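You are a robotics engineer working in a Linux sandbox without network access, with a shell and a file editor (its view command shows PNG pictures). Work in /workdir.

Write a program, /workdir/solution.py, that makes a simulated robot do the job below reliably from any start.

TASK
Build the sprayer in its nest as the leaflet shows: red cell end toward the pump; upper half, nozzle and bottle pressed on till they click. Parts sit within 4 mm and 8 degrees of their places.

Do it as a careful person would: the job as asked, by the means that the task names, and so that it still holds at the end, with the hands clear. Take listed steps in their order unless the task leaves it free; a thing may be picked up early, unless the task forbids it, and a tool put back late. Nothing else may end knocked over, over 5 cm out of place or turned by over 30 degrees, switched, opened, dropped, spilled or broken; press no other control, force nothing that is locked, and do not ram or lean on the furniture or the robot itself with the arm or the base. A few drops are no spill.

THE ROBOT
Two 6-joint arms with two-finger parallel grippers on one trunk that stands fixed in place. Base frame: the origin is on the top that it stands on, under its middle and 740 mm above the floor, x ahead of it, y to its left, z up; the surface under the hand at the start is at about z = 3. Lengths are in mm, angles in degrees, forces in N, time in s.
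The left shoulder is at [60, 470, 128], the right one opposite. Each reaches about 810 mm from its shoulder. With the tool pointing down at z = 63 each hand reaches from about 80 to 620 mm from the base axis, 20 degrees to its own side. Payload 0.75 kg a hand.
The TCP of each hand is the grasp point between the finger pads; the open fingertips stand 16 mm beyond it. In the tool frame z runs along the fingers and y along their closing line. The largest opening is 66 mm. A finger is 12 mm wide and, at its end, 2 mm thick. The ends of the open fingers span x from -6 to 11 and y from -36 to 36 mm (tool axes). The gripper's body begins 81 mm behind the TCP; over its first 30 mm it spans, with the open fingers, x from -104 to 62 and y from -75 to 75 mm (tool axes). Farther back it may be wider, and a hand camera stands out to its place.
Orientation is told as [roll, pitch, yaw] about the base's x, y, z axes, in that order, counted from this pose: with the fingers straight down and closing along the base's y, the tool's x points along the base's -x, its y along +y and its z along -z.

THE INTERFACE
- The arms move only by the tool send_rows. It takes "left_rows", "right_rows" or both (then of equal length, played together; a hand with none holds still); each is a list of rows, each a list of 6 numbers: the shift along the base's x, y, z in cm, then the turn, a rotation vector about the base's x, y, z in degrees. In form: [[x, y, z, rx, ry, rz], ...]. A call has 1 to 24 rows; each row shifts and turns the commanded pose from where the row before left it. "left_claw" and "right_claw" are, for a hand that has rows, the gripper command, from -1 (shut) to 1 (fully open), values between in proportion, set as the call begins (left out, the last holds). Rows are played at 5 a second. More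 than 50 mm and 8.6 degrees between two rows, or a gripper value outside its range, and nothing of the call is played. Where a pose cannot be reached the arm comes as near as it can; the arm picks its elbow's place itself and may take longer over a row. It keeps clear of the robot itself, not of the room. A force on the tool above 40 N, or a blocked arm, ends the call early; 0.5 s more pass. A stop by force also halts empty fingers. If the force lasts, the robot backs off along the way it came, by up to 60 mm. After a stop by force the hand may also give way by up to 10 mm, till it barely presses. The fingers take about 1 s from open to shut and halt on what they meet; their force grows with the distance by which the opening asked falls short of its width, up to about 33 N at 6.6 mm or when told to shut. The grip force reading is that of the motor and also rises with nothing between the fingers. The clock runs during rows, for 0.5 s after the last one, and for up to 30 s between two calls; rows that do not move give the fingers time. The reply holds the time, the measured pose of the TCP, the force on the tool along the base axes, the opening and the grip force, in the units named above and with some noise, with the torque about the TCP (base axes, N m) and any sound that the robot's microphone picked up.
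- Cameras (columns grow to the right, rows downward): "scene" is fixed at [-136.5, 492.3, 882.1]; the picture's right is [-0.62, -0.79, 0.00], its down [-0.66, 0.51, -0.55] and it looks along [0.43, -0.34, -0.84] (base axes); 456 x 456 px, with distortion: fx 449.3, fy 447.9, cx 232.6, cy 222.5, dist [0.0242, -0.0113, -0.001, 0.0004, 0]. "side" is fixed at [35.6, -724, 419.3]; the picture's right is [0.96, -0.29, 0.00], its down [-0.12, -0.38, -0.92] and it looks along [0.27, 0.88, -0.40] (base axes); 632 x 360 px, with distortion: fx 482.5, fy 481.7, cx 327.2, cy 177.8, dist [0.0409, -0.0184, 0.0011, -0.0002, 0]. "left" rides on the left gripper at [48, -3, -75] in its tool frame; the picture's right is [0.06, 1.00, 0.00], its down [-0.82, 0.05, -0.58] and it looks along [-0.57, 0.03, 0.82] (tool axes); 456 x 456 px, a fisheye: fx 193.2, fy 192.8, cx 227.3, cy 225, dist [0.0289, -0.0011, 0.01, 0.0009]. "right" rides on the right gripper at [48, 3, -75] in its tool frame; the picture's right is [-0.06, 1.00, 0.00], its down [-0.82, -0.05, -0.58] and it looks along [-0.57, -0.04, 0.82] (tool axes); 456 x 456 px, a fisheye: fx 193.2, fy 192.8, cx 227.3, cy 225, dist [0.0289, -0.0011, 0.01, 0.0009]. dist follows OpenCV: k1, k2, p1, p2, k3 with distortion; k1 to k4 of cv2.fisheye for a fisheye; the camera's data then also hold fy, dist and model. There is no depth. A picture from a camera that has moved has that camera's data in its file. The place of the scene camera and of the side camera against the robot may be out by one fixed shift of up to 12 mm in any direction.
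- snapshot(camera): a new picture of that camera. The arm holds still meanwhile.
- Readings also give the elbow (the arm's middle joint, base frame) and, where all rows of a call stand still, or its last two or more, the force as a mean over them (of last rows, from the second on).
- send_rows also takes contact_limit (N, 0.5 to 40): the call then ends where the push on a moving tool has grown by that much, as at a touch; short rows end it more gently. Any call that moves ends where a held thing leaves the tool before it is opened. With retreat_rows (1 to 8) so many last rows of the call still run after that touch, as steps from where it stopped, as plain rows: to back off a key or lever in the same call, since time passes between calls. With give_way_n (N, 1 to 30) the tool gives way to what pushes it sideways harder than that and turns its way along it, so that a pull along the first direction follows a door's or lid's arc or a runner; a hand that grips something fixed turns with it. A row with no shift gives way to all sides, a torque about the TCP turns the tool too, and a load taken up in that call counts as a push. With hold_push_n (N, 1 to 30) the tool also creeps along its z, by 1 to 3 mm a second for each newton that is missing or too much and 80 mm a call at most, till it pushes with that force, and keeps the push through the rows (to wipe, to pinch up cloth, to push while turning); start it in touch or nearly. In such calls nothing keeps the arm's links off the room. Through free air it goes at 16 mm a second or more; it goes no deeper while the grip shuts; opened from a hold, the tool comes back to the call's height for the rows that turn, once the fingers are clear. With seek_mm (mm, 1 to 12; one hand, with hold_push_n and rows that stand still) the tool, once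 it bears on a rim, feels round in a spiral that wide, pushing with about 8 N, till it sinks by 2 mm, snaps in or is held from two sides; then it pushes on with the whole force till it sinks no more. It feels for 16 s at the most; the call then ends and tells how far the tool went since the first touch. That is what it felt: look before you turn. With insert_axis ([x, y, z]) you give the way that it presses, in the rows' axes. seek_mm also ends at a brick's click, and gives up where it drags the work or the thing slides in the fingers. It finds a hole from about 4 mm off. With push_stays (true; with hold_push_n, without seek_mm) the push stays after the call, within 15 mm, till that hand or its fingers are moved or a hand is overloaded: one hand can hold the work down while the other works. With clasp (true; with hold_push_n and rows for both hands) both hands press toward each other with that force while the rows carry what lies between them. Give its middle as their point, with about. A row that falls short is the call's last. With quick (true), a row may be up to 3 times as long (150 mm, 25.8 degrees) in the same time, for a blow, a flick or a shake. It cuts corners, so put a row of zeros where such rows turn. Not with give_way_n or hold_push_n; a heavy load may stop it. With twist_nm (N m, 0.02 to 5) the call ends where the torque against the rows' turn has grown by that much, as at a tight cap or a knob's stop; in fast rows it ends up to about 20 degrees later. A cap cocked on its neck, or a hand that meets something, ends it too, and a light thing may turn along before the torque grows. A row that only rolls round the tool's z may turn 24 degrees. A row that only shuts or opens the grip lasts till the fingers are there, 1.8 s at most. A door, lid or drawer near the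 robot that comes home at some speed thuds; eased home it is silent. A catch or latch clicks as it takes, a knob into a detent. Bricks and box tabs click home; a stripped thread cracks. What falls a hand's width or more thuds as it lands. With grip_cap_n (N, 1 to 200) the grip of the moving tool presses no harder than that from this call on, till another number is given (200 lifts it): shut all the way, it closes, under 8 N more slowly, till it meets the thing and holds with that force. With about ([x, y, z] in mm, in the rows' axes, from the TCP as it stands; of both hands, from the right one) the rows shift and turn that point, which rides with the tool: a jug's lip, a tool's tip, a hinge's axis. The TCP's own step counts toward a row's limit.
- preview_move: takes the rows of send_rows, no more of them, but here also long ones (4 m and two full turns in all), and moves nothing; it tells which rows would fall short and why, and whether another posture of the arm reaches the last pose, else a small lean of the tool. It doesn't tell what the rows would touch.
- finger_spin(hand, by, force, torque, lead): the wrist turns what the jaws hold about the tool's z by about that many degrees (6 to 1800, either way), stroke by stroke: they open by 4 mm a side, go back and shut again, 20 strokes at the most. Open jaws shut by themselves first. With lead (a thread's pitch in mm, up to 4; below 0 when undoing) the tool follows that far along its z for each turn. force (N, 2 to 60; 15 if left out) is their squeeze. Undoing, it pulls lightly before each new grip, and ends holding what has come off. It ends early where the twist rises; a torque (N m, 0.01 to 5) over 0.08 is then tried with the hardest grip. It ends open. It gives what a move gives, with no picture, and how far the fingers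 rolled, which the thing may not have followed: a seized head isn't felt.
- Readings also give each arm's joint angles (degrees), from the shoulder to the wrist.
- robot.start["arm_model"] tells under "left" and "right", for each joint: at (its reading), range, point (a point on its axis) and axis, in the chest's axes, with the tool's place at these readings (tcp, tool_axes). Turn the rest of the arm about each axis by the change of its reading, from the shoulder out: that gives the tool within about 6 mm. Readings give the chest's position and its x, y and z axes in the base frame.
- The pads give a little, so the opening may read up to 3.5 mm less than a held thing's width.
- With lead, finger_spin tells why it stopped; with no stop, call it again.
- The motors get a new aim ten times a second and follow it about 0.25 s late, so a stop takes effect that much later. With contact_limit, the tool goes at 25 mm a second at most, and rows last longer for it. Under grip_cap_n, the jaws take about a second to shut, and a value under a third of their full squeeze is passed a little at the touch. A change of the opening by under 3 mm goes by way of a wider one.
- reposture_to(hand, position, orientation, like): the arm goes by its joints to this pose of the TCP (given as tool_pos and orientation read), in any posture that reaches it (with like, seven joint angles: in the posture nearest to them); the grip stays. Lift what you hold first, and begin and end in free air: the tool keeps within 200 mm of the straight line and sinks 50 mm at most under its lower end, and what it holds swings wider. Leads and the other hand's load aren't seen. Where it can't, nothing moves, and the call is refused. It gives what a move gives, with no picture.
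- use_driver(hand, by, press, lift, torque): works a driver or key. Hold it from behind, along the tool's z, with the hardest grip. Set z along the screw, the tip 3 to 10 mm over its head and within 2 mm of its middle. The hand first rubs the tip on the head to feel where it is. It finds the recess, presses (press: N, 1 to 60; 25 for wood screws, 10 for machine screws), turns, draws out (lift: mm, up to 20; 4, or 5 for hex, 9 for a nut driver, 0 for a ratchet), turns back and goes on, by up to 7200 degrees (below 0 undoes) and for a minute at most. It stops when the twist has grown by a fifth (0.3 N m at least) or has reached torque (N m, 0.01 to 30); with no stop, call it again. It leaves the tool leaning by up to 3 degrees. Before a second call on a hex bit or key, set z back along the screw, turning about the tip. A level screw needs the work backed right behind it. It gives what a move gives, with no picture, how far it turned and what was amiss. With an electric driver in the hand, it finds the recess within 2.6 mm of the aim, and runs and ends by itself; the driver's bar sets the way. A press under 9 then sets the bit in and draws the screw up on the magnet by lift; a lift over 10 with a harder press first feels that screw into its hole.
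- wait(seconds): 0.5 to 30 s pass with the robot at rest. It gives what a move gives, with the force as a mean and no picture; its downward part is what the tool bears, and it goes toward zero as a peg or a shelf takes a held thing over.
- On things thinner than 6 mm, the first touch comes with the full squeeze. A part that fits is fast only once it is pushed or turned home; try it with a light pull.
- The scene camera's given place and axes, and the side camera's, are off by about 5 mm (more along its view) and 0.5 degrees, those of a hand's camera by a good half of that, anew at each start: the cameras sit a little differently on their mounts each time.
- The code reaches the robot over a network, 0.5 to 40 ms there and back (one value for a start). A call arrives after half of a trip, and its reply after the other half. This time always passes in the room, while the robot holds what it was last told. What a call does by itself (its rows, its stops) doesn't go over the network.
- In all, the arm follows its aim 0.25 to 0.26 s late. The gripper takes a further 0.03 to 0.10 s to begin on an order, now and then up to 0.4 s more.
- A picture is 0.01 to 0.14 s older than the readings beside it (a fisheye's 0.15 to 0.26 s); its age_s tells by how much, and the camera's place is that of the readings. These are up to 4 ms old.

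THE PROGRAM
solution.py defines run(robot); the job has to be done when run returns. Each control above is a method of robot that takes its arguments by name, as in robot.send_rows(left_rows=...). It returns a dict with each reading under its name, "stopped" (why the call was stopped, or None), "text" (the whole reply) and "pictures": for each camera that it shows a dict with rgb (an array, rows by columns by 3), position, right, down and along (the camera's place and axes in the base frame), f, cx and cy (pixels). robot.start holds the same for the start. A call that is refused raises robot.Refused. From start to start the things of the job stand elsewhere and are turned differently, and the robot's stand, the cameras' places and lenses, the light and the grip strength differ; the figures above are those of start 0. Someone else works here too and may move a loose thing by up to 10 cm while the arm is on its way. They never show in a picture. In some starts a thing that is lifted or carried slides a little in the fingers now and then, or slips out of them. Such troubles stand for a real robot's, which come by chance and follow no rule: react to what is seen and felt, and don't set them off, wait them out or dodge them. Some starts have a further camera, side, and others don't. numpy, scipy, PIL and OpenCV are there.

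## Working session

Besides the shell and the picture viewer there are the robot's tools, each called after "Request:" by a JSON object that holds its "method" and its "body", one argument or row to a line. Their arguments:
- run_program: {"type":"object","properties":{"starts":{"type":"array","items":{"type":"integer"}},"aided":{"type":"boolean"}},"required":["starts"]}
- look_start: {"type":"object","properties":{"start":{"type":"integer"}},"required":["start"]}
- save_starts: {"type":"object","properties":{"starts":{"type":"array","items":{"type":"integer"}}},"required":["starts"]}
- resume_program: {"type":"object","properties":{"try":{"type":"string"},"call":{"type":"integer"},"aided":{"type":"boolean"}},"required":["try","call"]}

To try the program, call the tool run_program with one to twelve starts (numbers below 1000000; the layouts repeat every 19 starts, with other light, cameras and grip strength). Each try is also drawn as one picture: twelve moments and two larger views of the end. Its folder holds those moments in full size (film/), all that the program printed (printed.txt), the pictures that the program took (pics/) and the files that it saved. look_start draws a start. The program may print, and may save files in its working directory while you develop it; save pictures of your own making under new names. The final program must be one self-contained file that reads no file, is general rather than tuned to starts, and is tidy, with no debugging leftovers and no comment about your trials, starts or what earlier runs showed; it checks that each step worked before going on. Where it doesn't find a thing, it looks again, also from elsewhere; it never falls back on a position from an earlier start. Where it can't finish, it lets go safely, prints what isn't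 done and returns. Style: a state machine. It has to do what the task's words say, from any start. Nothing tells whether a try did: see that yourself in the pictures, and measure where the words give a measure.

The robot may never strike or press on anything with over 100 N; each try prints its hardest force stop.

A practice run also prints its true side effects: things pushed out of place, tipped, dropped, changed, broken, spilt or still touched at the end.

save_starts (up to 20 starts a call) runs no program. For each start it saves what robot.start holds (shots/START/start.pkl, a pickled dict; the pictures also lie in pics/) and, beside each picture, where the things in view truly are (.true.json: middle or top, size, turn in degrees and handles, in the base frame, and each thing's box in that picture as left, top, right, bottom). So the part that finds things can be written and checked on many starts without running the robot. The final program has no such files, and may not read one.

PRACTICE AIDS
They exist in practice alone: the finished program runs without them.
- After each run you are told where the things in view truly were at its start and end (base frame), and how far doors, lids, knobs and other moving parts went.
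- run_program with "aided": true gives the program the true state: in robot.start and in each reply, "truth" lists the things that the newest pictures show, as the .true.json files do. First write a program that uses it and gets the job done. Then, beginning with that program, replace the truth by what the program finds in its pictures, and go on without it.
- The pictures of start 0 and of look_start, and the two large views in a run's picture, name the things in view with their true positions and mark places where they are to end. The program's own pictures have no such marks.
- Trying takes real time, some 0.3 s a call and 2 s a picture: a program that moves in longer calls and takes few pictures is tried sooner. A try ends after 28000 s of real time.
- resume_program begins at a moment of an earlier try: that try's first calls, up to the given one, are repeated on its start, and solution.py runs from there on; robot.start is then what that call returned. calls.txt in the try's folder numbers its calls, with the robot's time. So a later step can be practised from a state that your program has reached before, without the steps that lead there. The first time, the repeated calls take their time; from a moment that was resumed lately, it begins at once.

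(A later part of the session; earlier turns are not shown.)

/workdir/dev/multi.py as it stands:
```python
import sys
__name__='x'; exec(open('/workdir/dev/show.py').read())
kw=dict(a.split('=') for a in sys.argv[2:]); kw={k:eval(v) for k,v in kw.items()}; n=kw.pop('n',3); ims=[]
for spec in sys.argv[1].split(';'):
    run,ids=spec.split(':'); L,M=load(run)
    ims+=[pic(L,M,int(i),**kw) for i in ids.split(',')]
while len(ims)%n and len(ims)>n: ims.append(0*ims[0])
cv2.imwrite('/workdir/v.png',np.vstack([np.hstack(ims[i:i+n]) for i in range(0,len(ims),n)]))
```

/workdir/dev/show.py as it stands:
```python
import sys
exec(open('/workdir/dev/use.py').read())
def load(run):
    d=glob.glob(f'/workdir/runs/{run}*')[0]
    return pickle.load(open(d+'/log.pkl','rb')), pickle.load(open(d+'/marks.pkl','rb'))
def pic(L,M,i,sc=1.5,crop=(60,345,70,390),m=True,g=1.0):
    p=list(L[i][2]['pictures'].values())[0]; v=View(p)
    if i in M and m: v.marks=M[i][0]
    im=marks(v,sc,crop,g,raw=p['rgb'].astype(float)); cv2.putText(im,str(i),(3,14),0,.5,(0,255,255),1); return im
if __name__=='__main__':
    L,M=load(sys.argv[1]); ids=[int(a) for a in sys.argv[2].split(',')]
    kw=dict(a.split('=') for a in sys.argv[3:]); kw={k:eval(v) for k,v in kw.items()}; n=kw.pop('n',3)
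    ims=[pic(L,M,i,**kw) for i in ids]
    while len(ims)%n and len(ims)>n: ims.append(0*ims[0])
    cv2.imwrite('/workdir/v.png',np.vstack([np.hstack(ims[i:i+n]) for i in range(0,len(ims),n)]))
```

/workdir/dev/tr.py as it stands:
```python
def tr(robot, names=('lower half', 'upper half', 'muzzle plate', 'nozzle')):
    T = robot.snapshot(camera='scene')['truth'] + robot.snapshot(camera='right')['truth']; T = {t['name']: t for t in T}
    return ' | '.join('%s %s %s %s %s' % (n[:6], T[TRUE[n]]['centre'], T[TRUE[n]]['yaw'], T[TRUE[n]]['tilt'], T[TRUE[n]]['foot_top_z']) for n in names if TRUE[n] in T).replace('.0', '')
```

```bash
cd /workdir && cat src/g_job.py
```

```text
# ---------------------------------------------------------------- the job

class Job(Bench):
    """The state machine. Each state is a method that gives the next one, or raises Trouble."""

    PATIENCE, GROOVE = 8, 2.2

    def __init__(self, robot):
        super().__init__(robot)
        self.thing, self.arm, self.parking = self.nest, None, None
        self.stocked = [thing for thing in self.things.values() if thing.part.stock is not None]
        self.setbacks = dict.fromkeys(self.world.things, 0)
        self.inspected, self.nudges, self.tamps, self.verdicts, self.done = False, 0, 0, {}, False

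    def run(self, state=None):
        state = state or self.take_bearings
        while state:
            dbg('STATE', state.__name__, self.thing.name, 'call', len(self.robot.log) - 1)  #DEV
            checkpoint(self, state.__name__)  #DEV
            try:
                state = state()
            except (Trouble, self.robot.Refused) as trouble:
                print('Setback:', trouble)
                dbg('SETBACK', trouble)  #DEV
                self.setbacks[self.thing] += 1
                onward = self.recover if self.setbacks[self.thing] <= self.PATIENCE else self.give_up
                state = {self.give_up: self.withdraw, self.withdraw: None}.get(state, onward)

    # ---- where things belong

    def target(self, thing):
        housing = self.lower.pose if self.lower in self.seated and thing is not self.lower else self.nest.pose @ HOUSING_IN_NEST
        return housing @ thing.part.seat

    def offset(self, thing):
        """How far a part is from its place, along and about its own axes."""
        return gap(inv(self.target(thing)) @ thing.pose, np.eye(4)) * thing.freedom

    def sits(self, thing, aside, proud, askew):
        """Whether the pictures put a part this near to its place."""
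        off = self.offset(thing)
        dbg('   offset', thing.name, off.round(1), self.robot.rel(thing.name))  #DEV
        return norm(off[:2]) < aside and off[2] < proud and norm(off[3:]) < askew

    def latches(self):
        """The seated parts that should each have given one click."""
        return [thing for thing in self.seated if thing is self.upper or thing.part.entry is not None]

    def book(self, thing):
        """Count a part as seated."""
        self.seated.append(thing)
        if thing is self.lower:
            thing.freedom = np.array([1, 1, 0, 0, 0, 1.0])
            self.world.suppose(thing, frame((*thing.own[:2, 3], HOUSING_IN_NEST[2, 3]), (0, 0, heading(thing.own))), np.ones(6))
        if thing is self.upper:
            self.upper.known, self.lower.shape = False, CLOSED

    def unbook(self, thing):
        """Count a part as lying loose about its seat."""
        self.seated.remove(thing)
        if thing is self.lower:
            thing.freedom, self.verdicts = np.ones(6), {}
        if thing is self.upper:
            self.lower.shape = LOWER
        self.world.suppose(thing, self.target(thing), np.full(6, 2))

    def miss(self, *things):
        """Count parts that are not seen in their seats as lost."""
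        for self.thing in things:
            self.unbook(self.thing)
            self.thing.known = False
        raise Trouble('the %s has left its seat' % self.thing.name)

    def patch(self, thing, pose, margin):
        """Points that cover the ground under a thing and a margin round it."""
        low, high = thing.shape.points.min(0) - margin, thing.shape.points.max(0) + margin
        spread = [np.linspace(low[k], high[k], int((high[k] - low[k]) / 6) + 2) for k in range(3)]
        grid = np.stack(np.meshgrid(*spread), -1).reshape(-1, 3)
        return np.unique((carry(pose, grid) * [1, 1, 0] / 6).round(), axis=0) * 6

    def in_the_way(self, thing):
        return self.relief(self.patch(thing, thing.pose, 20), [(LOWER, self.target(self.lower))]).max() > 0

    def free_places(self, thing):
        """Poses in which a part can be put down on level ground, clear of everything else; the nearest first."""
        bodies = [(other.shape, other.pose) for other in self.others(thing) + [self.nest]] + [(LOWER, self.target(self.lower))]
        spots = [carry(self.nest.own, (x, y, 0)) for x in range(-200, 261, 25) for y in range(-150, 451, 25)]
        spots.sort(key=lambda spot: norm(spot - self.nest.own[:3, 3]) + 0.5 * norm(spot - thing.pose[:3, 3])
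                   + 2 * max(230 - norm(spot), 0))
        aim = heading(self.target(thing))
        for spot in spots:
            if np.ptp(self.relief(spot + box(-18, 18, -18, 18, 0, 0), bodies)) < 0.5:
                for yaw in (aim, aim + 90, aim - 90, heading(thing.pose)):
                    pose = frame(spot, (0, 0, yaw)) @ thing.part.rest
                    points = self.patch(thing, pose, 22)
                    ground = self.relief(points, bodies)
                    if np.ptp(ground) < 0.5 and ground[0] < 10 and not self.intrusion(points):
                        yield raised(pose, ground[0])

    def relay(self, thing):
        """The best free place to put a part down at on its way to its seat: the cost, the way there, the pose."""
        best = 12, None, None
        for number, pose in zip(range(60), self.free_places(thing)):
            onward = self.plan(thing, pose, self.target(thing))[0] + number / 30
            if onward < best[0]:
                cost, way = self.plan(thing, thing.pose, pose)
                best = min(best, (cost + onward, way, pose), key=lambda option: option[0])
            if best[0] < 1 + number / 8:
                break
        return best

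    def place_within_reach(self, arm):
        """A free place that the arm can reach with what it holds, or None."""
        poses = (pose for _, pose in zip(range(200), self.free_places(arm.held)))
        tools = ((pose, pose @ self.carriage(arm)) for pose in poses)
        return next((pose for pose, tool in tools if arm.posture(tool, 3) is not None and self.cramped(tool) < 20), None)

    # ---- steps that several states share

    def holding(self, height, shift=(0, 0, 0)):
        """The tool pose that has the held part at a height over its place, shifted along its own axes."""
        return raised(self.target(self.thing) @ frame(shift), height) @ inv(self.thing.own)

    def run_up(self, thing, back, height=0.3):
        """The tool pose that has a held nozzle or bottle this far short of its place, slewed to clear the robot's stand."""
        entry = thing.part.entry
        tip = entry * (thing.shape.points @ entry).max()
        for slew in sorted(range(-20, 21), key=abs):
            pose = raised(self.target(thing) @ frame(tip - entry * back, (0, 0, slew)) @ frame(-tip), height)
            if norm(carry(pose, thing.shape.points)[:, :2]).min() > self.STAND:
                break
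        return pose @ inv(thing.own)

    def pick_up(self, way):
        self.arm = way[0]
        self.pinch(self.thing, *way)
        self.tamps, self.verdicts = 0, {}
        self.rise(self.arm)
        self.watch(self.arm)

    def rise(self, arm):
        """Lift the hand; a nozzle or bottle that is on the sprayer is first drawn off it."""
        thing = arm.held
        if thing and thing.part.entry is not None and norm(self.offset(thing)[:3]) < thing.part.free - 4:
            self.draw_off(arm)
        self.hover(arm, raised(arm.pose(), 10), 4, learn=0)
        self.hover(arm, raised(arm.pose(), max(70 - arm.pose()[2, 3], 0)), 15, still=2)

    def draw_off(self, arm):
        """Take the held nozzle or bottle back along its way on, till it is clear."""
        part = arm.held.part
        if self.offset(arm.held)[:3] @ part.entry > -10:
            arm.go(self.run_up(arm.held, 12), 3, learn=0)
        arm.go(self.run_up(arm.held, part.free), 4, still=2, learn=0.3)

    def tap(self, shift, lookout=None):
        """Line the held part up over its seat and lower it till it touches."""
        arm, thing = self.arm, self.thing
        half = thing in (self.lower, self.upper)
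        weight, height = (1, 1, 0.25, *[1.3 if half else 0.2] * 3), 8 if half else 7
        if self.offset(thing)[2] < thing.part.free - 2:
            arm.go(raised(arm.pose(), thing.part.free + 2 - self.offset(thing)[2]), 5, still=1, learn=0)
        arm.go(self.holding(thing.part.free, shift), 8, still=2)
        self.watch(arm, lookout)
        if half:
            arm.settle(self.holding(thing.part.free, shift), 1.5, weight)
            arm.go(moved(self.holding(0, shift), arm.sweep(height)), 5, still=2, learn=0.3)
            self.watch(arm, lookout)
        arm.settle(moved(self.holding(0, shift), arm.sweep(height)), 0.6 if half else 0.5, weight)
        arm.touch_down(max(self.offset(thing)[2], height) + 10, 5)
        self.jostle()

    def bring(self):
        """Carry the held part to just over its seat."""
        self.travel(self.arm, self.holding(self.thing.part.free + 22))
        lookout = self.post_lookout(self.arm, self.target(self.thing)) if self.thing is self.upper else None
        if lookout:
            self.world.loosen(self.thing, np.full(6, 1.5))
        self.watch(self.arm, lookout)
        self.hover(self.arm, self.holding(self.thing.part.free + 9), 12, still=2)
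        return lookout

    def seating(self):
        """The state that takes the held part on."""
        part = self.thing.part
        if self.parking is not None:
            return self.park
        if self.thing is self.upper:
            return self.close
        return self.push if part.entry is not None else self.slot if part.ledge else self.bed if part.drop else self.lay

    # ---- states

    def take_bearings(self):
        """Calibrate both hand cameras on their fingers and on the nest."""
        views = {}
        for arm in self.arms:
            arm.sync()
            for _ in range(4):
                views[arm] = arm.snap()
                if self.calibrate(arm, views[arm]):
                    break
                arm.go(moved(arm.pose(), (-30, 0, 0)), still=3, opening=66)
            else:
                views[arm] = arm.snap()
        for arm in reversed(self.arms):
            inward = -np.sign(arm.pivots[0, 1])
            for y, enough in ((-130, 0.87), (0, 0.82), (-250, 0.75), (100, 0.7), (None, 0.65)):
                if self.orient(arm, views[arm], enough) or y is None:
                    break
                self.travel(arm, frame((self.nest.own[0, 3] + 20 if self.nest.known else 240, inward * y, 200)) @ DOWN)
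                views[arm] = arm.snap()
        if not self.nest.known:
            raise Trouble('the nest was not found')
        for thing in self.things.values():
            thing.own = self.nest.own @ frame((0, 280 * (thing in (self.lower, self.upper)), 0))
        return self.choose

    def choose(self):
        """Take the leaflet's next part; but first clear the nest, and look the inside over before it is closed."""
        for thing in self.stocked:
            self.world.suppose(thing, self.nest.own @ thing.part.stock, (1, 1, 0.3, 0.5, 0.5, 1))
        if self.world.clicks < len(self.latches()):
            return self.press
        todo = [thing for thing in self.things.values() if thing not in self.seated]
        if not todo:
            return self.review
        self.thing, self.parking = todo[0], None
        if self.thing is self.upper and not self.inspected:
            return self.find if not self.upper.known else self.move_aside if self.in_the_way(self.upper) else self.inspect
        if self.thing is self.lower and self.lower.known:
            for thing in (self.things['cell'], self.things['pump'], self.upper):
                if thing not in self.seated and (not thing.known or self.in_the_way(thing)):
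                    self.thing = thing
                    return self.move_aside if thing.known else self.find
        return self.fetch if self.thing.known else self.find

    def find(self):
        """Find the part; a lower half, cell or pump that lies about its seat may not have to be taken up again."""
        thing, self.arm = self.thing, self.search(self.thing)
        if self.arm is None:
            print('The %s was not found.' % thing.name)
            return self.give_up
        unchecked = (thing is self.lower or self.lower in self.seated and thing.part.drop) and thing not in self.verdicts
        return self.check if unchecked and self.sits(thing, 6, 9, 16) else self.choose

    def fetch(self):
        """Pick the part up for its seat."""
        thing = self.thing
        self.stocked = [other for other in self.stocked if other is not thing]
        cost, way = self.plan(thing, thing.pose, self.target(thing))
        if cost > 5 and thing.part.entry is None and self.relay(thing)[0] + 2 < min(cost, 11):
            return self.move_aside
        if way is None:
            thing.known = False
            raise Trouble('the %s lies where no hand can take it' % thing.name)
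        self.pick_up(way)
        return self.seating()

    def move_aside(self):
        """Pick the part up for a free place from which it can go on to its seat."""
        _, way, self.parking = self.relay(self.thing)
        if way is None:
            self.thing.known = False
            raise Trouble('the %s cannot be moved to a free place' % self.thing.name)
        self.pick_up(way)
        return self.park

    def park(self):
        """Put the held part down at its free place."""
        arm, thing = self.arm, self.thing

        def tool(height):
            return raised(self.parking, height) @ self.carriage(arm)
        self.travel(arm, tool(65 if self.dangles(arm) else 30))
        self.look(arm, thing)
        arm.go(tool(8), 8, still=2)
        arm.settle(tool(7), 1.5)
        arm.touch_down(25, 3)
        self.let_go(arm)
        self.world.suppose(thing, self.parking, (2, 2, 1, 1, 1, 2))
        return self.choose

    def lay(self):
        """Lower the lower half into the nest; where it does not go down, lift it, look and try again."""
        shift = np.zeros(3)
        self.bring()
        for _ in range(4):
            self.tap(shift)
            self.watch(self.arm)
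            if self.sits(self.lower, 5, 6.5, 4):
                return self.release
            shift[:2] = np.clip(shift[:2] - 0.4 * self.offset(self.lower)[:2], -2, 2)
        raise Trouble('the lower half does not go down into the nest')

    def close(self):
        """Lower the upper half on to the lower one, under the other hand's camera, till it sinks over the plates."""
        lookout, aim = self.bring(), np.array([-0.2, 0.8, 0])
        self.inspected, shift = False, aim.copy()
        for attempt, probe in enumerate(np.outer((0, 0, -1.5, 1.5, -3, 3, 0), (0, 1, 0))):
            self.tap(shift + probe, lookout)
            if self.world.clicks > 0:
                return self.release
            self.watch(self.arm, lookout)
            if self.sits(self.upper, 3.2 + norm(probe), 4.8 if attempt < 6 else 8, 4):
                return self.release
            shift[:2] = np.clip(shift + 0.5 * (aim + probe - self.offset(self.upper)[:3]), -2.5, 2.5)[:2]
        raise Trouble('the upper half does not go down on the lower one')

    def bed(self):
        """Lower the cell or pump as far into its bed as the fingers can go, and let it settle."""
        arm, part = self.arm, self.thing.part
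        self.bring()
        arm.go(self.holding(part.free), 8, still=2)
        self.watch(arm)
        arm.settle(moved(self.holding(part.drop), arm.sweep(3)), 0.5, (1, 1, 0.3, 0.2, 0.2, 0.3))
        arm.touch_down(self.offset(self.thing)[2] - part.drop - 0.7, 2)
        self.let_go(arm, 2.5)
        return self.check

    def tamp(self):
        """Rub a cell or pump that has come to rest on a rim along its bed, till it drops in."""
        thing, off = self.thing, self.offset(self.thing)
        self.tamps += 1
        top = raised(thing.pose, thing.shape.points[:, 2].max())[:3, 3]
        arm = self.poke(carry(inv(self.lower.pose), top), 6, self.arm)
        if arm:
            downhill = self.target(thing)[:3, 0] * np.sign(off[4] - off[0])
            arm.go(moved(arm.pose(), 4 * downhill - [0, 0, 3]), 2, still=2, learn=0)
            arm.ease()
            self.hover(arm, raised(arm.pose(), 8), 4, learn=0)
            self.hover(arm, raised(arm.pose(), 25), 15, still=4, opening=66)
            self.arm = arm
        return self.check

    def slot(self):
        """Set the collar or a plate into its groove. Its height there is felt against that on the ground beside it."""
        arm, thing = self.arm, self.thing
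        beside, step = thing.part.ledge
        self.bring()
        for _ in range(2):
            self.tap(beside)
            if self.offset(thing)[2] < step + 2.5:
                break
        on_ledge, before, shift = arm.q, arm.q, np.zeros(3)

        def height(q):
            return (arm.pose(q) @ thing.own)[2, 3]
        for attempt, probe in enumerate(np.outer((0, 0, -1.3, 1.3, -2.6, 2.6), unit(np.array(beside)))):
            shift[2] = np.clip(height(on_ledge) - step - self.target(thing)[2, 3], -2.5, 4)
            self.tap(shift + probe)
            self.watch(arm)
            proud, sunk = height(arm.q) - height(on_ledge) + step, height(before) - height(arm.q)
            dbg('   felt', round(proud, 2), round(sunk, 2))  #DEV
            looks_in = self.offset(thing)[2] < 1 and proud > -1.6 and (proud < 0 or attempt > 1)
            feels_in = abs(proud) < 0.75 or attempt and abs(sunk - self.GROOVE) < 0.75
            if self.sits(thing, 2.2 + norm(probe), 4.1, 6) and (feels_in or looks_in):
                return self.release
            before = arm.q
            shift[:2] = np.clip(shift + 0.45 * (probe - self.offset(thing)[:3]), -3, 3)[:2]
        raise Trouble('the %s does not go down into its groove' % thing.name)

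    def push(self):
        """Push the held nozzle or bottle on till it clicks; one that meets a rim is drawn back and lined up again."""
        arm, thing, part = self.arm, self.thing, self.thing.part

        def tool(back, height=0.3):
            return self.run_up(thing, back, height)
        self.travel(arm, tool(part.free, 30))
        self.watch(arm)
        self.hover(arm, tool(part.free, 10), 10, still=2)
        self.watch(arm)
        arm.settle(tool(part.free, 8), 1)
        for _ in range(3):
            self.draw_off(arm)
            self.watch(arm)
            arm.settle(tool(part.free), 0.6, (1, 1, 1, 0.4, 0.4, 0.4))
            self.sits(thing, 0, 0, 0)  #DEV
            way, idle = self.target(thing)[:3, :3] @ part.entry, None
            for back in np.r_[np.linspace(part.free, 3, round(part.free / 3))[1:], 1:-22:-2]:
                arm.go(tool(back), 5, still=2 + int(back < 2), learn=0.4 * (back > 2))
                dbg('   push', self.offset(thing).round(1), arm.force.round(1))  #DEV
                idle, ahead = arm.force if idle is None else idle, self.offset(thing)[:3] @ part.entry
                aside = norm(np.cross(gap(tool(-ahead), arm.pose())[:3], way))
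                if (idle - arm.force) @ way > 13 or ahead > 8 or aside > 4.6 or self.world.clicks != len(self.latches()):
                    break
            self.jostle(2.5)
            if self.world.clicks > len(self.latches()):
                return self.release
            if self.world.clicks < len(self.latches()):
                raise Trouble('a latch has come undone')
        raise Trouble('the %s does not click' % thing.name)

    def release(self):
        """Let go of a part that is in its place."""
        self.let_go(self.arm)
        return self.check

    def check(self):
        """See that the part that was let go lies in its seat. A click is proof enough."""
        thing = self.thing
        self.jostle()
        self.world.suppose(thing, self.target(thing), (2.5, 2.5, 3, 6, 6, 4) if thing.part.drop else np.full(6, 2))
        if thing is self.upper or thing.part.entry is not None:
            self.book(thing)
            return self.press if thing is self.upper else self.choose
        limits = (5, 4, 2.6) if thing is self.lower else (4.2, 2.7, 7) if thing.part.drop else (3.5, 3, 7)
        seen = self.look(self.arm, thing) if thing is not self.lower else {}
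        for turn, enough in ((0, 0.8 if thing.part.ledge else 1), (40, 0.6), (-40, 0.6), (None, 0.55)):
            if seen.get(thing, 0) > enough and self.sits(thing, *limits):
                self.book(thing)
                self.verdicts[thing] = True
                return self.choose if self.lower in seen else self.inspect
            if turn is not None:
                seen = self.survey(carry(thing.pose, thing.shape.points.mean(0)), turn, thing, slant=22 * bool(thing.part.drop))
        thing.known = thing in seen
        if thing.known and thing.part.drop and self.tamps < 2 and self.sits(thing, 6, 9, 16):
            return self.tamp
        self.verdicts[thing] = False
        raise Trouble('the %s does not lie in its seat' % thing.name)

    def inspect(self):
        """See that the lower half still lies in the nest and, before it is closed, that all parts still lie in it."""
        closing, housing_seen = self.thing is self.upper, False
        doubted = [thing for thing in self.seated if closing and thing is not self.lower and not self.verdicts.get(thing)]
        for turn, y in ((0, 10), (40, -50), (-40, 60)):
            for thing in doubted:
                self.world.suppose(thing, self.target(thing), np.full(6, 1.5))
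            seen = self.survey(carry(self.lower.pose, (-35, y, 0)), turn, *doubted)
            if seen.get(self.lower, 0) > 0.55:
                housing_seen = True
                doubted = [thing for thing in doubted if not (seen.get(thing, 0) > 0.55 and self.sits(thing, 4.5, 3.5, 8))]
                if not doubted:
                    self.inspected = closing
                    return self.choose
        return self.miss(*doubted if housing_seen else [self.lower])

    def press(self):
        """Press the upper half home with shut fingertips; if a click is still missing, the last latch is done over."""
        self.thing, before = self.upper, self.world.clicks
        for point in PRESS_POINTS:
            arm = self.poke(point, 16, self.arm)
            if arm:
                self.arm = arm
                self.hover(arm, raised(arm.pose(), 25), 8, learn=0)
                if self.world.clicks >= min(before + 1, len(self.latches())):
                    return self.choose
        self.thing = self.latches()[-1]
        self.unbook(self.thing)
        raise Trouble('the %s has not clicked' % self.thing.name)

    def review(self):
        """Look the finished sprayer over."""
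        outer = [self.things['nozzle'], self.things['bottle']]
        doubted = list(outer)
        for turn in (0, 40, -40):
            self.jostle(1.5)
            for thing in outer:
                self.world.suppose(thing, self.target(thing), np.full(6, 1.5))
            seen = self.survey(carry(self.lower.pose, (-40, -30, 0)), turn, *outer)
            doubted = [thing for thing in doubted if not (thing in seen and self.sits(thing, 4, 4, 8))]
            if not doubted:
                self.done = self.sits(self.lower, 4, 1, 2.5)
                return self.withdraw if self.sits(self.lower, 1.5, 1, 2.5) or self.nudges > 1 else self.centre
        print('The %s has clicked, but is not seen in its place.' % doubted[0].name)
        return self.withdraw

    def centre(self):
        """Bring the sprayer to the middle of the nest's play, by closing the fingers where its handle belongs."""
        self.thing, self.nudges = self.lower, self.nudges + 1
        way = self.plan(self.upper, self.target(self.lower), self.target(self.lower))[1]
        if way is None:
            return self.withdraw
        arm, grip, hold, _ = way

        def over(height):
            return raised(self.target(self.lower), height) @ hold
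        self.travel(arm, over(40), opening=grip.width + 2 * grip.room)
        self.look(arm)
        arm.go(over(14), 10, still=2)
        self.look(arm)
        arm.go(over(0), 5, still=2, learn=0.3)
        arm.settle(over(0), 0.6, (1, 1, 0.6, 0.6, 0.6, 1.2))
        arm.play([], 8, opening=grip.width - 5)
        self.let_go(arm)
        return self.choose

    def recover(self):
        """Get the hands free of whatever went wrong, and go on from what is left."""
        for arm in self.arms:
            arm.play([], 3)
            if arm.held and arm.opening < arm.grip.width - 4.2:
                self.world.suppose(arm.held, arm.held.pose, np.ones(6))
                arm.held.known, arm.held = False, None
            if arm.held and self.world.clicks > len(self.latches()):
                return self.release
            if arm.pose()[2, 3] < 65:
                self.rise(arm)
        if not self.nest.known:
            return self.take_bearings
        if not (self.arm and self.arm.held):
            inner = self.lower in self.seated and (self.thing.part.drop or self.thing.part.ledge)
            return self.inspect if inner else self.choose
        undone = self.world.clicks < len(self.latches()) or self.thing is self.upper and not self.inspected
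        if self.parking is None and (undone or self.dangles(self.arm) or self.setbacks[self.thing] % 3 == 0):
            self.parking = self.place_within_reach(self.arm)
            if self.thing is self.lower:
                self.things['cell'].known = self.things['pump'].known = False
        return self.seating()

    def give_up(self):
        """Put down what is held."""
        for arm in self.arms:
            if arm.held and self.world.clicks <= len(self.latches()):
                self.rise(arm)
                self.arm, self.thing, self.parking = arm, arm.held, self.place_within_reach(arm)
                if self.parking is not None:
                    self.park()
        return self.withdraw

    def withdraw(self):
        """Say what is not done, let go and take both hands away."""
        todo = [name for name, thing in self.things.items() if thing not in self.seated]
        print('The sprayer is built.' if self.done else 'Not done: ' + (', '.join(todo) or 'not all parts hold or sit well'))
        for arm in self.arms:
            if arm.held:
                arm.touch_down(120, 3)
                self.let_go(arm)
        for arm in self.arms:
            self.send_home(arm)
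        return None
```

```bash
cd /workdir && python dev/multi.py "051_start83:123,125,132,187;051_start85:142,153,155" sc=1.4 n=4 "crop=(0,345,20,436)"; sed -n 1,140p runs/051_start83/dbg.txt | cut -c1-170 | tail -75
```

```text
   plan cell 3.0 left [0 0 0] 9 lean 1 roll 0.0
   plan cell 2.9 left [0 0 0] 9 lean 1 roll 0.0
   plan cell 3.0 left [0 0 0] 9 lean 1 roll 0.0
   plan cell 3.0 left [0 0 0] 9 lean 1 roll 0.0
   plan cell 2.9 left [0 0 0] 9 lean 1 roll 0.0
   plan cell 3.0 left [0 0 0] 9 lean 1 roll 0.0
   plan cell 2.9 left [0 0 0] 9 lean 1 roll 0.0
   plan cell 3.0 left [0 0 0] 9 lean 1 roll 0.0
   plan cell 2.9 left [0 0 0] 9 lean 1 roll 0.0
   look 13 l nest 0.82/0.22 cell 0.84/1.00
   look 15 l nest 0.89/0.18 cell 0.68/1.00
   settle 2 [-0.6  0.9  0.4  0.9  1.2 -0. ]
   settle 1 [-0.3 -0.1  0.3 -0.4 -0.3 -0.1]
   gripped cell 13.2 [ 0.5 -0.3 -0.2  0.  -0.4  0.2]
   look 23 l nest 0.73/0.14 cell 0.46/0.64
STATE park cell call 23
   look 25 l cell 0.61/0.64
   settle 1 [ 1.1  0.   0.6 -0.3 -0.1 -0.1]
   touch 6.7 F 3.0 8.49 lag 1.1
STATE choose cell call 35
STATE find pump call 35
   look 38 r nest 0.99/0.58
   guess 38 upper half 0.46 [478. 318.  -0.] 20 0.92/0.71 mark 3.2
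   guess 38 upper half 0.43 [261.   1.   8.] 0 0.24/0.78 mark 3.2
   guess 38 pump 0.79 [94. 64. 18.] 87 0.39/0.75 mark -0.0
   guess 38 pump 0.79 [94. 62. 19.] -92 0.31/0.81 mark 0.0
   guess 38 pump 0.67 [182. 197.  12.] -88 0.41/0.60 mark -0.0
   guess 38 pump 0.67 [183. 199.  15.] 89 0.36/0.72 mark 0.1
   guess 38 pump 0.66 [311.  43.  11.] -85 0.68/0.69 mark nan
   guess 38 pump 0.66 [310.  42.  14.] 91 0.84/0.55 mark nan
   guess 38 pump 0.65 [235. 145.  11.] -90 0.34/1.00 mark -0.0
   guess 38 pump 0.65 [235. 150.  13.] 88 0.30/1.00 mark 0.1
   guess 38 pump 0.65 [179. 243.  10.] -78 0.46/0.72 mark 0.1
   guess 38 pump 0.65 [177. 243.  10.] 98 0.42/0.56 mark 0.0
   guess 38 pump 0.65 [115.  79.  20.] 0 0.55/0.63 mark nan
   guess 38 pump 0.65 [115.  79.  19.] -179 0.56/0.68 mark -0.1
   guess 38 pump 0.79 [93. 63. 17.] 88 0.41/0.73 mark 0.0
   guess 38 pump 0.79 [94. 61. 18.] -91 0.42/0.71 mark 0.0
   guess 38 pump 0.76 [184. 197.  14.] -92 0.45/0.67 mark -0.0
   guess 38 pump 0.76 [184. 199.  15.] 89 0.35/0.76 mark 0.1
   guess 38 pump 0.75 [179. 250.  13.] -78 0.40/0.72 mark 0.0
   guess 38 pump 0.75 [179. 253.  15.] 102 0.55/0.71 mark -0.0
   guess 38 pump 0.72 [183. 242.  13.] -87 0.48/0.86 mark 0.0
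   guess 38 pump 0.72 [184. 240.  10.] 95 0.54/0.83 mark -0.0
   guess 38 pump 0.66 [311.  43.  11.] -84 0.68/0.70 mark nan
   guess 38 pump 0.66 [309.  42.  14.] 93 0.76/0.59 mark nan
   guess 38 pump 0.65 [116.  79.  20.] 0 0.56/0.64 mark nan
   guess 38 pump 0.65 [115.  79.  19.] -179 0.56/0.68 mark -0.1
   look 41 l nest 1.00/0.17
   guess 41 pump 0.93 [311.  43.  12.] 91 0.91/1.00 mark 2.1
STATE choose pump call 41
STATE find upper half call 41
   look 43 l nest 0.70/0.77
   guess 43 upper half 0.62 [473. 315.  -0.] 19 0.86/0.64 mark 3.8
   guess 43 upper half 0.53 [160. 243.   1.] 6 0.68/0.56 mark 0.2
   guess 43 upper half 0.51 [257.   6.   8.] 0 0.35/0.82 mark 4.0
   guess 43 upper half 0.88 [168. 243.  -0.] 5 0.71/0.71 mark 0.3
   guess 43 upper half 0.74 [161. 243.  23.] 5 0.73/0.95 mark 0.3
   guess 43 upper half 0.62 [473. 315.  -0.] 19 0.85/0.63 mark 4.0
   guess 43 upper half 0.56 [438. 304.  25.] 15 0.59/0.59 mark 3.5
   guess 43 upper half 0.51 [239.  25.  32.] -2 0.30/0.92 mark 2.7
   guess 43 upper half 0.51 [257.  12.   9.] 1 0.33/0.99 mark 4.0
   look 45 l 
   guess 45 upper half 0.87 [478. 310.   0.] 19 0.96/0.96 mark 3.2
STATE choose upper half call 45
STATE fetch lower half call 45
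   plan lower half 3.3 left [-84.   13.7  -6.5] 10 lean 2 roll 0.0
   look 47 l lower half 0.83/0.62
   look 49 l lower half 0.83/0.61
   settle 1 [-0.3 -0.1  1.3  0.4  0.4 -0.3]
   settle 0 [ 0.6  0.6 -0.3  0.4  0.  -0. ]
   gripped lower half 14.2 [-0.6 -0.1 -1.  -0.   0.   0.1]
   widened lower half 0 [0.53 0.45] [0.81 0.48]
   look 55 l nest 0.75/0.07 lower half 0.81/0.48
STATE lay lower half call 55
```

View /workdir/v.png

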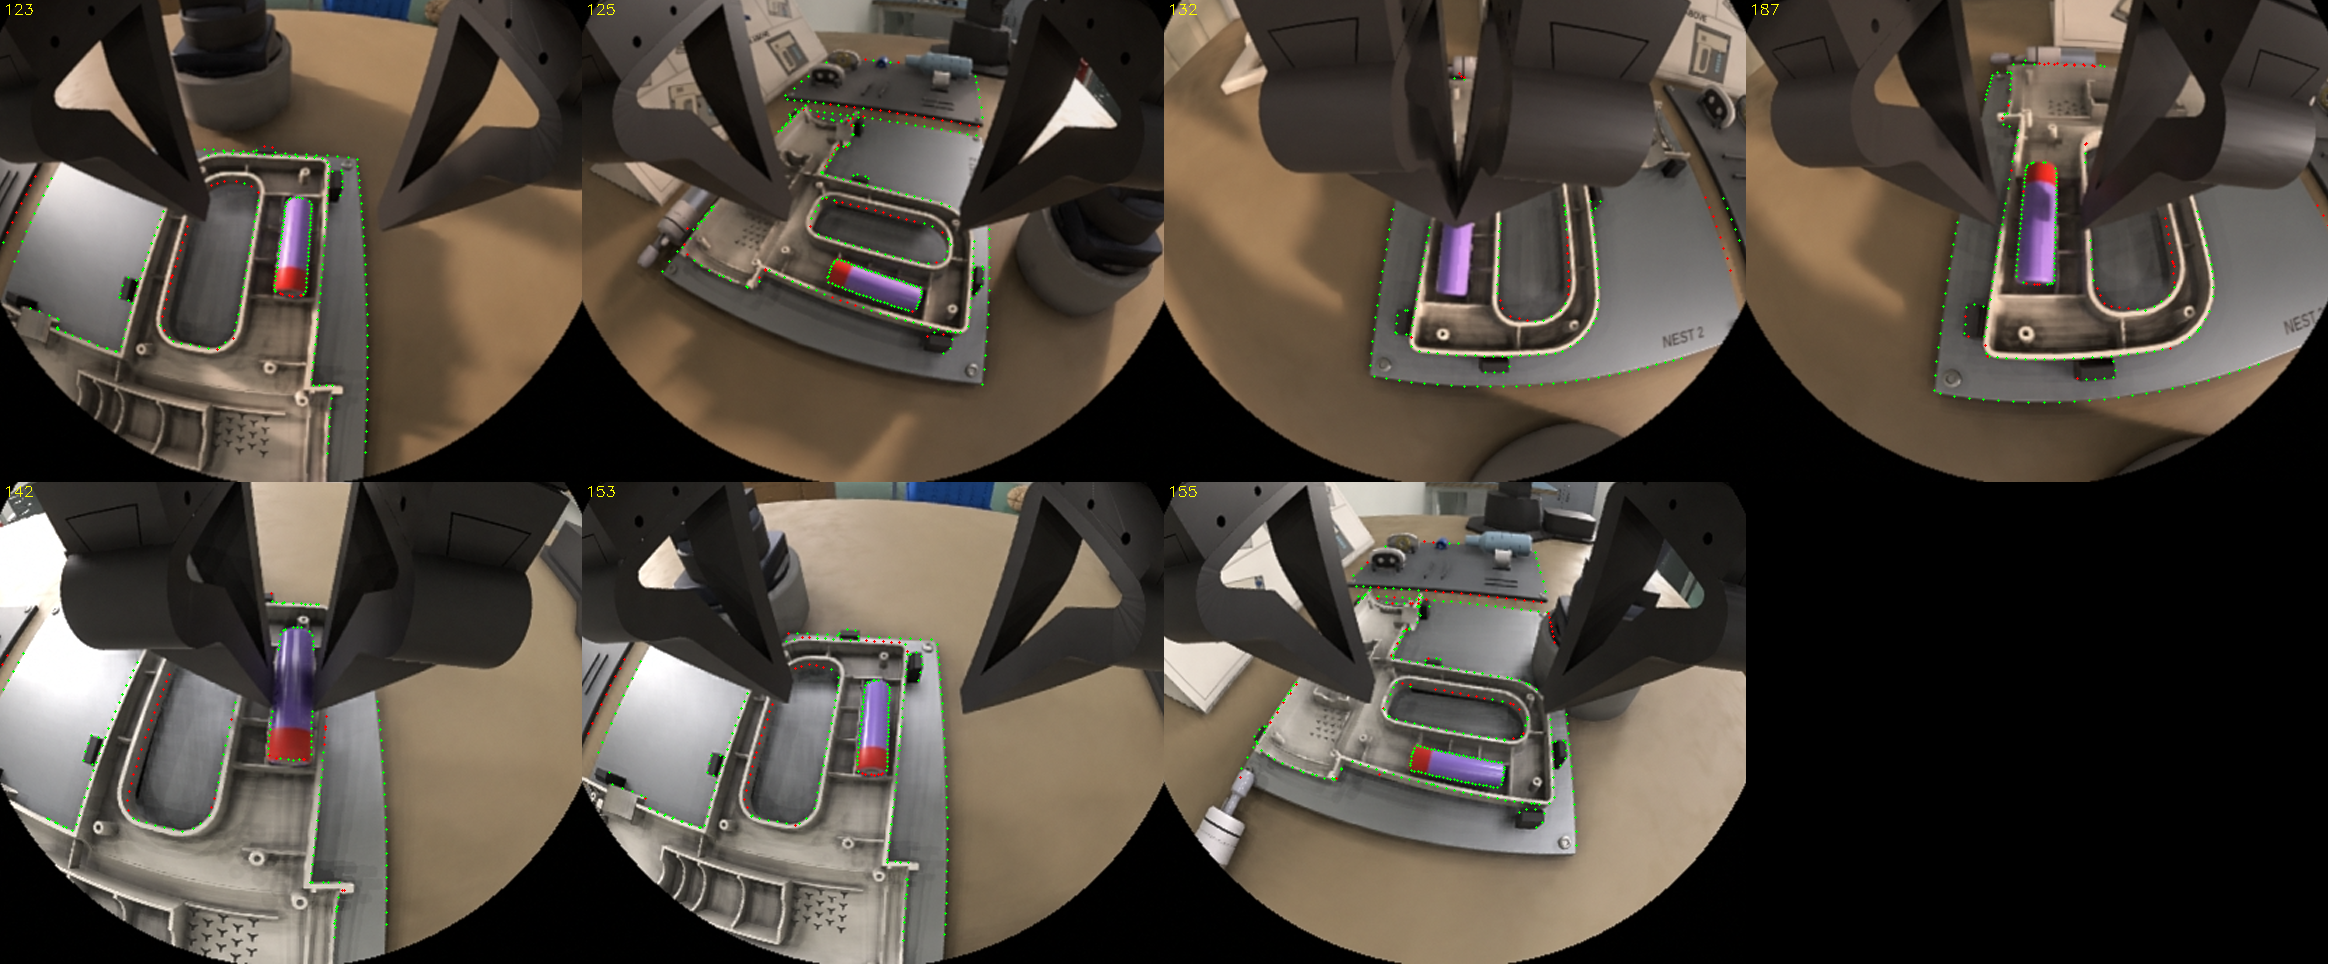

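```bash
cd /workdir && sed -n 141,260p runs/051_start83/dbg.txt | grep -v "guess\|plan cell" | cut -c1-170
```

```text
   look 57 l nest 0.85/0.21 lower half 0.66/0.47
   look 60 l nest 0.68/0.18 lower half 0.65/0.48
   settle 0 [-0.2 -0.5  1.  -0.3 -0.1  0.1]
   look 62 l nest 0.80/0.21 lower half 0.79/0.47
   settle 7 [ 0.   0.3 -0.3 -0.  -0.3  0. ]
   touch 9.7 F -0.5 6.79 lag 1.5
   look 78 l nest 0.73/0.19 lower half 0.83/0.48
   offset lower half [-0.7 -0.  -0.9  0.5  0.2  0.3] T [184, -21, 18] -89 0 [8, 28]
STATE release lower half call 78
STATE check lower half call 82
   look 85 r nest 0.98/0.34 lower half 0.85/0.87
   offset lower half [-0.4 -0.2  1.7 -0.1 -0.2  0.5] T [184, -21, 18] -89 0 [8, 28]
STATE choose lower half call 85
STATE fetch cell call 85
   look 88 l nest 0.88/0.09 lower half 0.76/0.35 cell 0.00/1.00
SETBACK the cell is not where it was
STATE recover cell call 88
STATE inspect cell call 92
   look 95 r nest 0.95/0.34 lower half 0.80/0.89
STATE choose cell call 95
STATE find cell call 95
   look 98 l nest 0.76/0.45 lower half 0.83/0.74
   offset cell [159.6  87.2 -14.8   0.   -0.1  82.6] T [303, 148, 7] 174 108 [-2, 16]
STATE choose cell call 98
STATE fetch cell call 98
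   look 100 l nest 0.54/0.11 lower half 0.62/0.25 cell 1.00/1.00
   look 102 l nest 0.26/0.07 lower half 0.22/0.13 cell 0.76/1.00
   settle 1 [ 0.1  0.5  1.4  0.1 -0.4 -0.1]
   settle 0 [ 0.4 -0.3 -0.7 -0.3 -0.1  0. ]
   gripped cell 13.3 [-0.6  0.6  0.6 -0.2 -0.4 -0.1]
   look 108 l nest 0.85/0.10 lower half 0.55/0.21 cell 0.65/0.66
STATE bed cell call 108
   look 110 l nest 0.68/0.16 lower half 0.89/0.51 cell 0.79/0.65
   look 113 l nest 0.57/0.11 lower half 0.78/0.42 cell 0.70/0.65
   settle 4 [ 0.6 -0.1  0.5 -0.5  0.7  0.2]
   touch 0.9 F -2.0 3.65 lag 0.8
STATE check cell call 122
   look 123 l nest 0.88/0.26 lower half 0.85/0.64 cell 0.68/1.00
   widened cell 0 [0.71 1.  ] [0.99 1.  ]
   look 125 l nest 0.79/0.55 lower half 0.79/0.84 cell 0.99/1.00
   offset cell [ 2.2  0.3  7.3 -0.  -7.9 -2.5] T [146, 61, 27] 62 108 [14, 39]
   look 127 l nest 0.81/0.41 lower half 0.71/0.91 cell 0.96/1.00
   offset cell [ 2.  -0.3  6.2  0.  -4.8 -3.6] T [146, 61, 27] 62 108 [14, 39]
   look 129 l nest 0.76/0.41 lower half 0.79/0.77 cell 0.75/1.00
   offset cell [ 2.  -0.3  6.3  0.  -5.  -3.6] T [146, 61, 27] 62 108 [14, 39]
   offset cell [ 2.  -0.3  6.3  0.  -5.  -3.6] T [146, 61, 27] 62 108 [14, 39]
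STATE tamp cell call 129
   look 132 l nest 0.85/0.25 lower half 0.82/0.39
   settle 1 [-0.1 -0.1  0.9  0.4  0.2 -0.2]
   touch 9.6 F 2.5 10.01 lag 1.5
STATE check cell call 146
   widened cell 0 [0.74 1.  ] [1. 1.]
   look 147 l nest 0.89/0.33 lower half 0.83/0.65 cell 1.00/1.00
   widened cell 0 [0.71 1.  ] [0.98 1.  ]
   look 149 l nest 0.72/0.53 lower half 0.82/0.85 cell 0.98/1.00
   offset cell [ 1.9  0.4  7.6 -0.  -7.3 -2.9] T [145, 60, 27] 62 108 [14, 39]
   look 151 l nest 0.80/0.38 lower half 0.68/0.89 cell 0.96/1.00
   offset cell [ 1.7 -0.2  6.5  0.  -4.9 -3.7] T [145, 60, 27] 62 108 [14, 39]
   look 153 l nest 0.73/0.39 lower half 0.81/0.76 cell 0.75/1.00
   offset cell [ 1.7 -0.1  6.6  0.  -4.9 -3.8] T [145, 60, 27] 62 108 [14, 39]
   offset cell [ 1.7 -0.1  6.6  0.  -4.9 -3.8] T [145, 60, 27] 62 108 [14, 39]
STATE tamp cell call 153
   look 156 l nest 0.83/0.25 lower half 0.80/0.41
   settle 0 [-0.   0.4 -0.7  0.3  0.2  0.1]
   touch 12.1 F 2.5 13.99 lag 1.5
STATE check cell call 170
   widened cell 0 [0.73 1.  ] [1. 1.]
   look 171 l nest 0.85/0.32 lower half 0.81/0.64 cell 1.00/1.00
   widened cell 0 [0.71 1.  ] [0.99 1.  ]
   look 173 l nest 0.77/0.53 lower half 0.80/0.84 cell 0.99/1.00
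   offset cell [ 2.   0.3  7.4 -0.  -7.1 -2.7] T [145, 60, 27] 62 108 [14, 39]
   look 175 l nest 0.81/0.45 lower half 0.71/0.89 cell 0.96/1.00
   offset cell [ 1.8 -0.6  5.8  0.  -4.7 -3.6] T [145, 60, 27] 62 108 [14, 39]
   look 177 l nest 0.79/0.40 lower half 0.77/0.77 cell 0.74/1.00
   offset cell [ 1.7 -0.6  5.9  0.  -4.9 -3.6] T [145, 60, 27] 62 108 [14, 39]
SETBACK the cell does not lie in its seat
STATE recover cell call 177
STATE inspect cell call 179
   look 182 r nest 0.95/0.32 lower half 0.83/0.87
STATE choose cell call 182
STATE fetch cell call 182
   look 185 l nest 0.88/0.29 lower half 0.72/0.55 cell 0.97/1.00
   look 187 l nest 0.90/0.22 lower half 0.70/0.55 cell 0.82/1.00
   settle 1 [ 0.8  0.1  1.8 -0.3 -0.2 -0.2]
   settle 1 [ 0.6  2.7 -2.8  0.8  0.1  0.2]
   gripped cell 15.5 [ 0.8 -2.9 -1.2  0.2  0.1 -0.2]
   look 194 l nest 0.83/0.22 lower half 0.16/0.45 cell 0.30/0.74
SETBACK the cell does not lie in the fingers as it should
STATE recover cell call 194
STATE park cell call 196
   look 198 l lower half 0.10/0.26 cell 0.30/0.80
   settle 0 [-2.8 -0.4 -4.7 -0.   0.3 -0.1]
   touch 4.7 F 13.0 16.96 lag 1.3
STATE choose cell call 207
STATE fetch cell call 207
   look 209 l lower half 0.09/0.29 cell 0.70/1.00
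   widened cell 0 [0.38 1.  ] [0.69 1.  ]
   look 211 l lower half 0.08/0.18 cell 0.69/1.00
   settle 1 [ 0.5  0.   0.3 -0.3 -0.4 -0.1]
   settle 0 [ 0.5  0.9 -6.   0.3 -0.1 -0.2]
   gripped cell 23.5 [ 0.   1.1  3.4 -0.2 -0.   0.4]
SETBACK the fingers did not close on the cell
STATE recover cell call 215
STATE inspect cell call 219
   look 222 r nest 0.63/0.33 lower half 0.02/0.88
   look 224 r nest 0.81/0.48 lower half 0.08/0.83
   look 228 l nest 0.57/0.59 lower half 0.03/0.88
SETBACK the lower half has left its seat
STATE recover lower half call 228
STATE choose lower half call 230
STATE find lower half call 230
   look 233 r nest 0.70/0.57
```

```bash
cd /workdir && cat dev/devlog.py | head -90; cat /tmp/tr.py; ls runs | tail -70 | tr '\n' ' '
```

```text
import pickle, os, time, glob, sys, traceback
np.set_printoptions(precision=2, suppress=True, linewidth=200)
DBG = [None]
def dbg(*a):
    if DBG[0] is None: print(*a)
    elif DBG[0]: print(*a, file=DBG[0]); DBG[0].flush()
class Log:
    def __init__(s, robot):
        s._r = robot; s.start = robot.start; s.Refused = robot.Refused; s.log = [('start', {}, s._strip(robot.start))]; s.marks = {}; s.cps = {}
    def _strip(s, r):
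        r = dict(r); r['pictures'] = {c: dict(p) for c, p in r.get('pictures', {}).items()}; return r
    def __getattr__(s, name):
        def f(**kw):
            r = getattr(s._r, name)(**kw); s.log.append((name, kw, s._strip(r))); return r
        return f
    def note(s, view): s.marks[len(s.log) - 1] = (view.marks, view.pose.copy())
    def truth(s, name=None):
        T = {}
        for l in s.log:
            for t in (l[2] or {}).get('truth', []): T[t['name']] = t
        return T if name is None else T.get(TRUE[name])
    def rel(s, name):
        x = s.truth(name)
        return '' if not x else ('T %s %s %s %s' % (x['centre'], x['yaw'], x['tilt'], x['foot_top_z'])).replace('.0', '')
    def save(s):
        pickle.dump(s.log, open('log.pkl', 'wb')); pickle.dump(s.marks, open('marks.pkl', 'wb')); pickle.dump(s.cps, open('cps.pkl', 'wb'))
TRUE = {'lower half': 'lower housing half', 'upper half': 'upper housing half', 'cell': 'purple battery cell', 'pump': 'sprayer pump', 'collar': 'flanged bottle collar', 'muzzle plate': 'muzzle plate', 'switch panel': 'black-keyed switch panel', 'nozzle': 'spray nozzle', 'bottle': 'sprayer bottle'}
ARMKEYS = ('q', 'aim', 'sag', 'error', 'mount', 'told_mount', 'opening', 'force', 'hold')
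def _enc(b, v):
    if isinstance(v, Thing): return ('T', v.name)
    if isinstance(v, Arm): return ('A', v.side)
    if isinstance(v, list): return ('L', [_enc(b, x) for x in v])
    if isinstance(v, dict): return ('D', [(_enc(b, k), _enc(b, x)) for k, x in v.items()])
    return ('V', v.copy() if isinstance(v, np.ndarray) else v)
def _dec(b, e):
    k, v = e
    if k == 'T': return next(t for t in b.world.things if t.name == v)
    if k == 'A': return next(a for a in b.arms if a.side == v)
    if k == 'L': return [_dec(b, x) for x in v]
    if k == 'D': return {_dec(b, p): _dec(b, q) for p, q in v}
    return v
def checkpoint(b, tag):
    if not hasattr(b.robot, 'cps'): return
    b.robot.cps[len(b.robot.log) - 1] = dict(tag=tag, cov=b.world.cov.copy(), clicks=b.world.clicks,
        things=[_enc(b, {k: v for k, v in t.__dict__.items() if k not in ('shape', 'part', 'slot')}) for t in b.world.things], closed=b.lower.shape is CLOSED,
        job=_enc(b, {k: v for k, v in b.__dict__.items() if k not in ('robot', 'world', 'arms', 'things')}),
        arms=[({k: getattr(a, k) for k in ARMKEYS}, a.held and (a.held.name, dict(a.grip.__dict__))) for a in b.arms])
def restore(b, d):
    b.world.cov = d['cov'].copy(); b.world.clicks = d['clicks']; b.__dict__.update(_dec(b, d['job']))
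    for t, e in zip(b.world.things, d['things']): t.__dict__.update(_dec(b, e))
    b.lower.shape = CLOSED if d['closed'] else LOWER
    for a, (v, held) in zip(b.arms, d['arms']):
        a.__dict__.update(v); a.fingers.shape = finger_shape(a.opening)
        if held: a.held = b.things[held[0]]; a.grip = Grip((0, 0, 0), 1); a.grip.__dict__.update(held[1]); a.grip.point = np.array(a.grip.point); a.hold = inv(a.held.own) if a.hold is None else a.hold
    return getattr(b, d['tag'])
def true_pose(name, x):
    c = np.array(x['centre'], float); yaw = x['yaw']
    if 'half' in name: return frame((c[0], c[1], 20.6 if 'lower' in name else 0), (0, 0, yaw + 90)) @ frame((58.5, 0, 0)) @ spin(y=-2.45 if 'lower' in name else 0)
    if name == 'cell': return frame(c, (0, 0, yaw + 90))
    if name == 'pump': return frame(c, (0, 0, yaw)) @ frame((-17, 0, 0))
RESUME = None
def run(robot):
    robot = Log(robot); DBG[0] = open('dbg.txt', 'w'); t0 = time.time(); c0 = time.process_time()
    try:
        state = None
        if RESUME:
            d = glob.glob('/workdir/runs/' + RESUME[0])[0]; now = robot.start; old = pickle.load(open(d + '/log.pkl', 'rb')); robot.start = old[0][2]
            robot.log = old[:RESUME[1] + 1]; job = Job(robot); state = restore(job, pickle.load(open(d + '/cps.pkl', 'rb'))[RESUME[1]])
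        else: job = Job(robot)
        (experiment(job) if 'experiment' in globals() else job.run(state))
    except Exception:
        dbg(traceback.format_exc()); print(traceback.format_exc()[-300:])
    finally:
        dbg('END calls', len(robot.log), 'real', round(time.time() - t0), 'cpu', round(time.process_time() - c0)); robot.save()
import sys,pickle,glob,numpy as np
np.set_printoptions(precision=1,suppress=True,linewidth=220)
L=pickle.load(open(glob.glob(f'/workdir/runs/{sys.argv[1]}*')[0]+'/log.pkl','rb'))
for i in range(int(sys.argv[2]),int(sys.argv[3])):
    n,kw,r=L[i]
    T={t['name']:t for t in r.get('truth',[])}
    tt=' '.join('%s %s %s %s'%(k[:6],T[k]['centre'],T[k]['yaw'],T[k]['tilt']) for k in T if k in ('lower housing half',sys.argv[4]))
    if n!='send_rows': print(i,n,tt); continue
    s='left' if 'left_rows' in kw else 'right'; R=np.array(kw[s+'_rows']); 
    print(i,s[0],len(R),(R.sum(0)*[10,10,10,1,1,1]),'->',np.array(r[s+'_tool_pos']),np.array(r[s+'_orientation']),'F',np.array(r[s+'_wrist_force']),r[s+'_opening'],tt)
044_start30 044_start31 044_start32 044_start33 044_start34 044_start35 044_start36 044_start37 045_start36 046_start38 046_start39 046_start40 046_start41 046_start42 046_start43 046_start44 046_start45 046_start46 046_start47 046_start51 046_start54 047_start40 048_start48 048_start49 048_start50 048_start52 048_start53 048_start55 048_start56 048_start57 048_start58 048_start59 048_start60 048_start61 049_start49 049_start55 049_start57 049_start61 049_start62 049_start63 049_start64 049_start65 049_start66 049_start67 049_start69 049_start70 050_start61 050_start64 050_start66 050_start68 050_start71 050_start72 050_start73 050_start74 050_start75 050_start76 050_start77 050_start78 051_start74 051_start79 051_start80 051_start81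 051_start82 051_start83 051_start84 051_start85 051_start86 051_start87 051_start88 051_start89 
```

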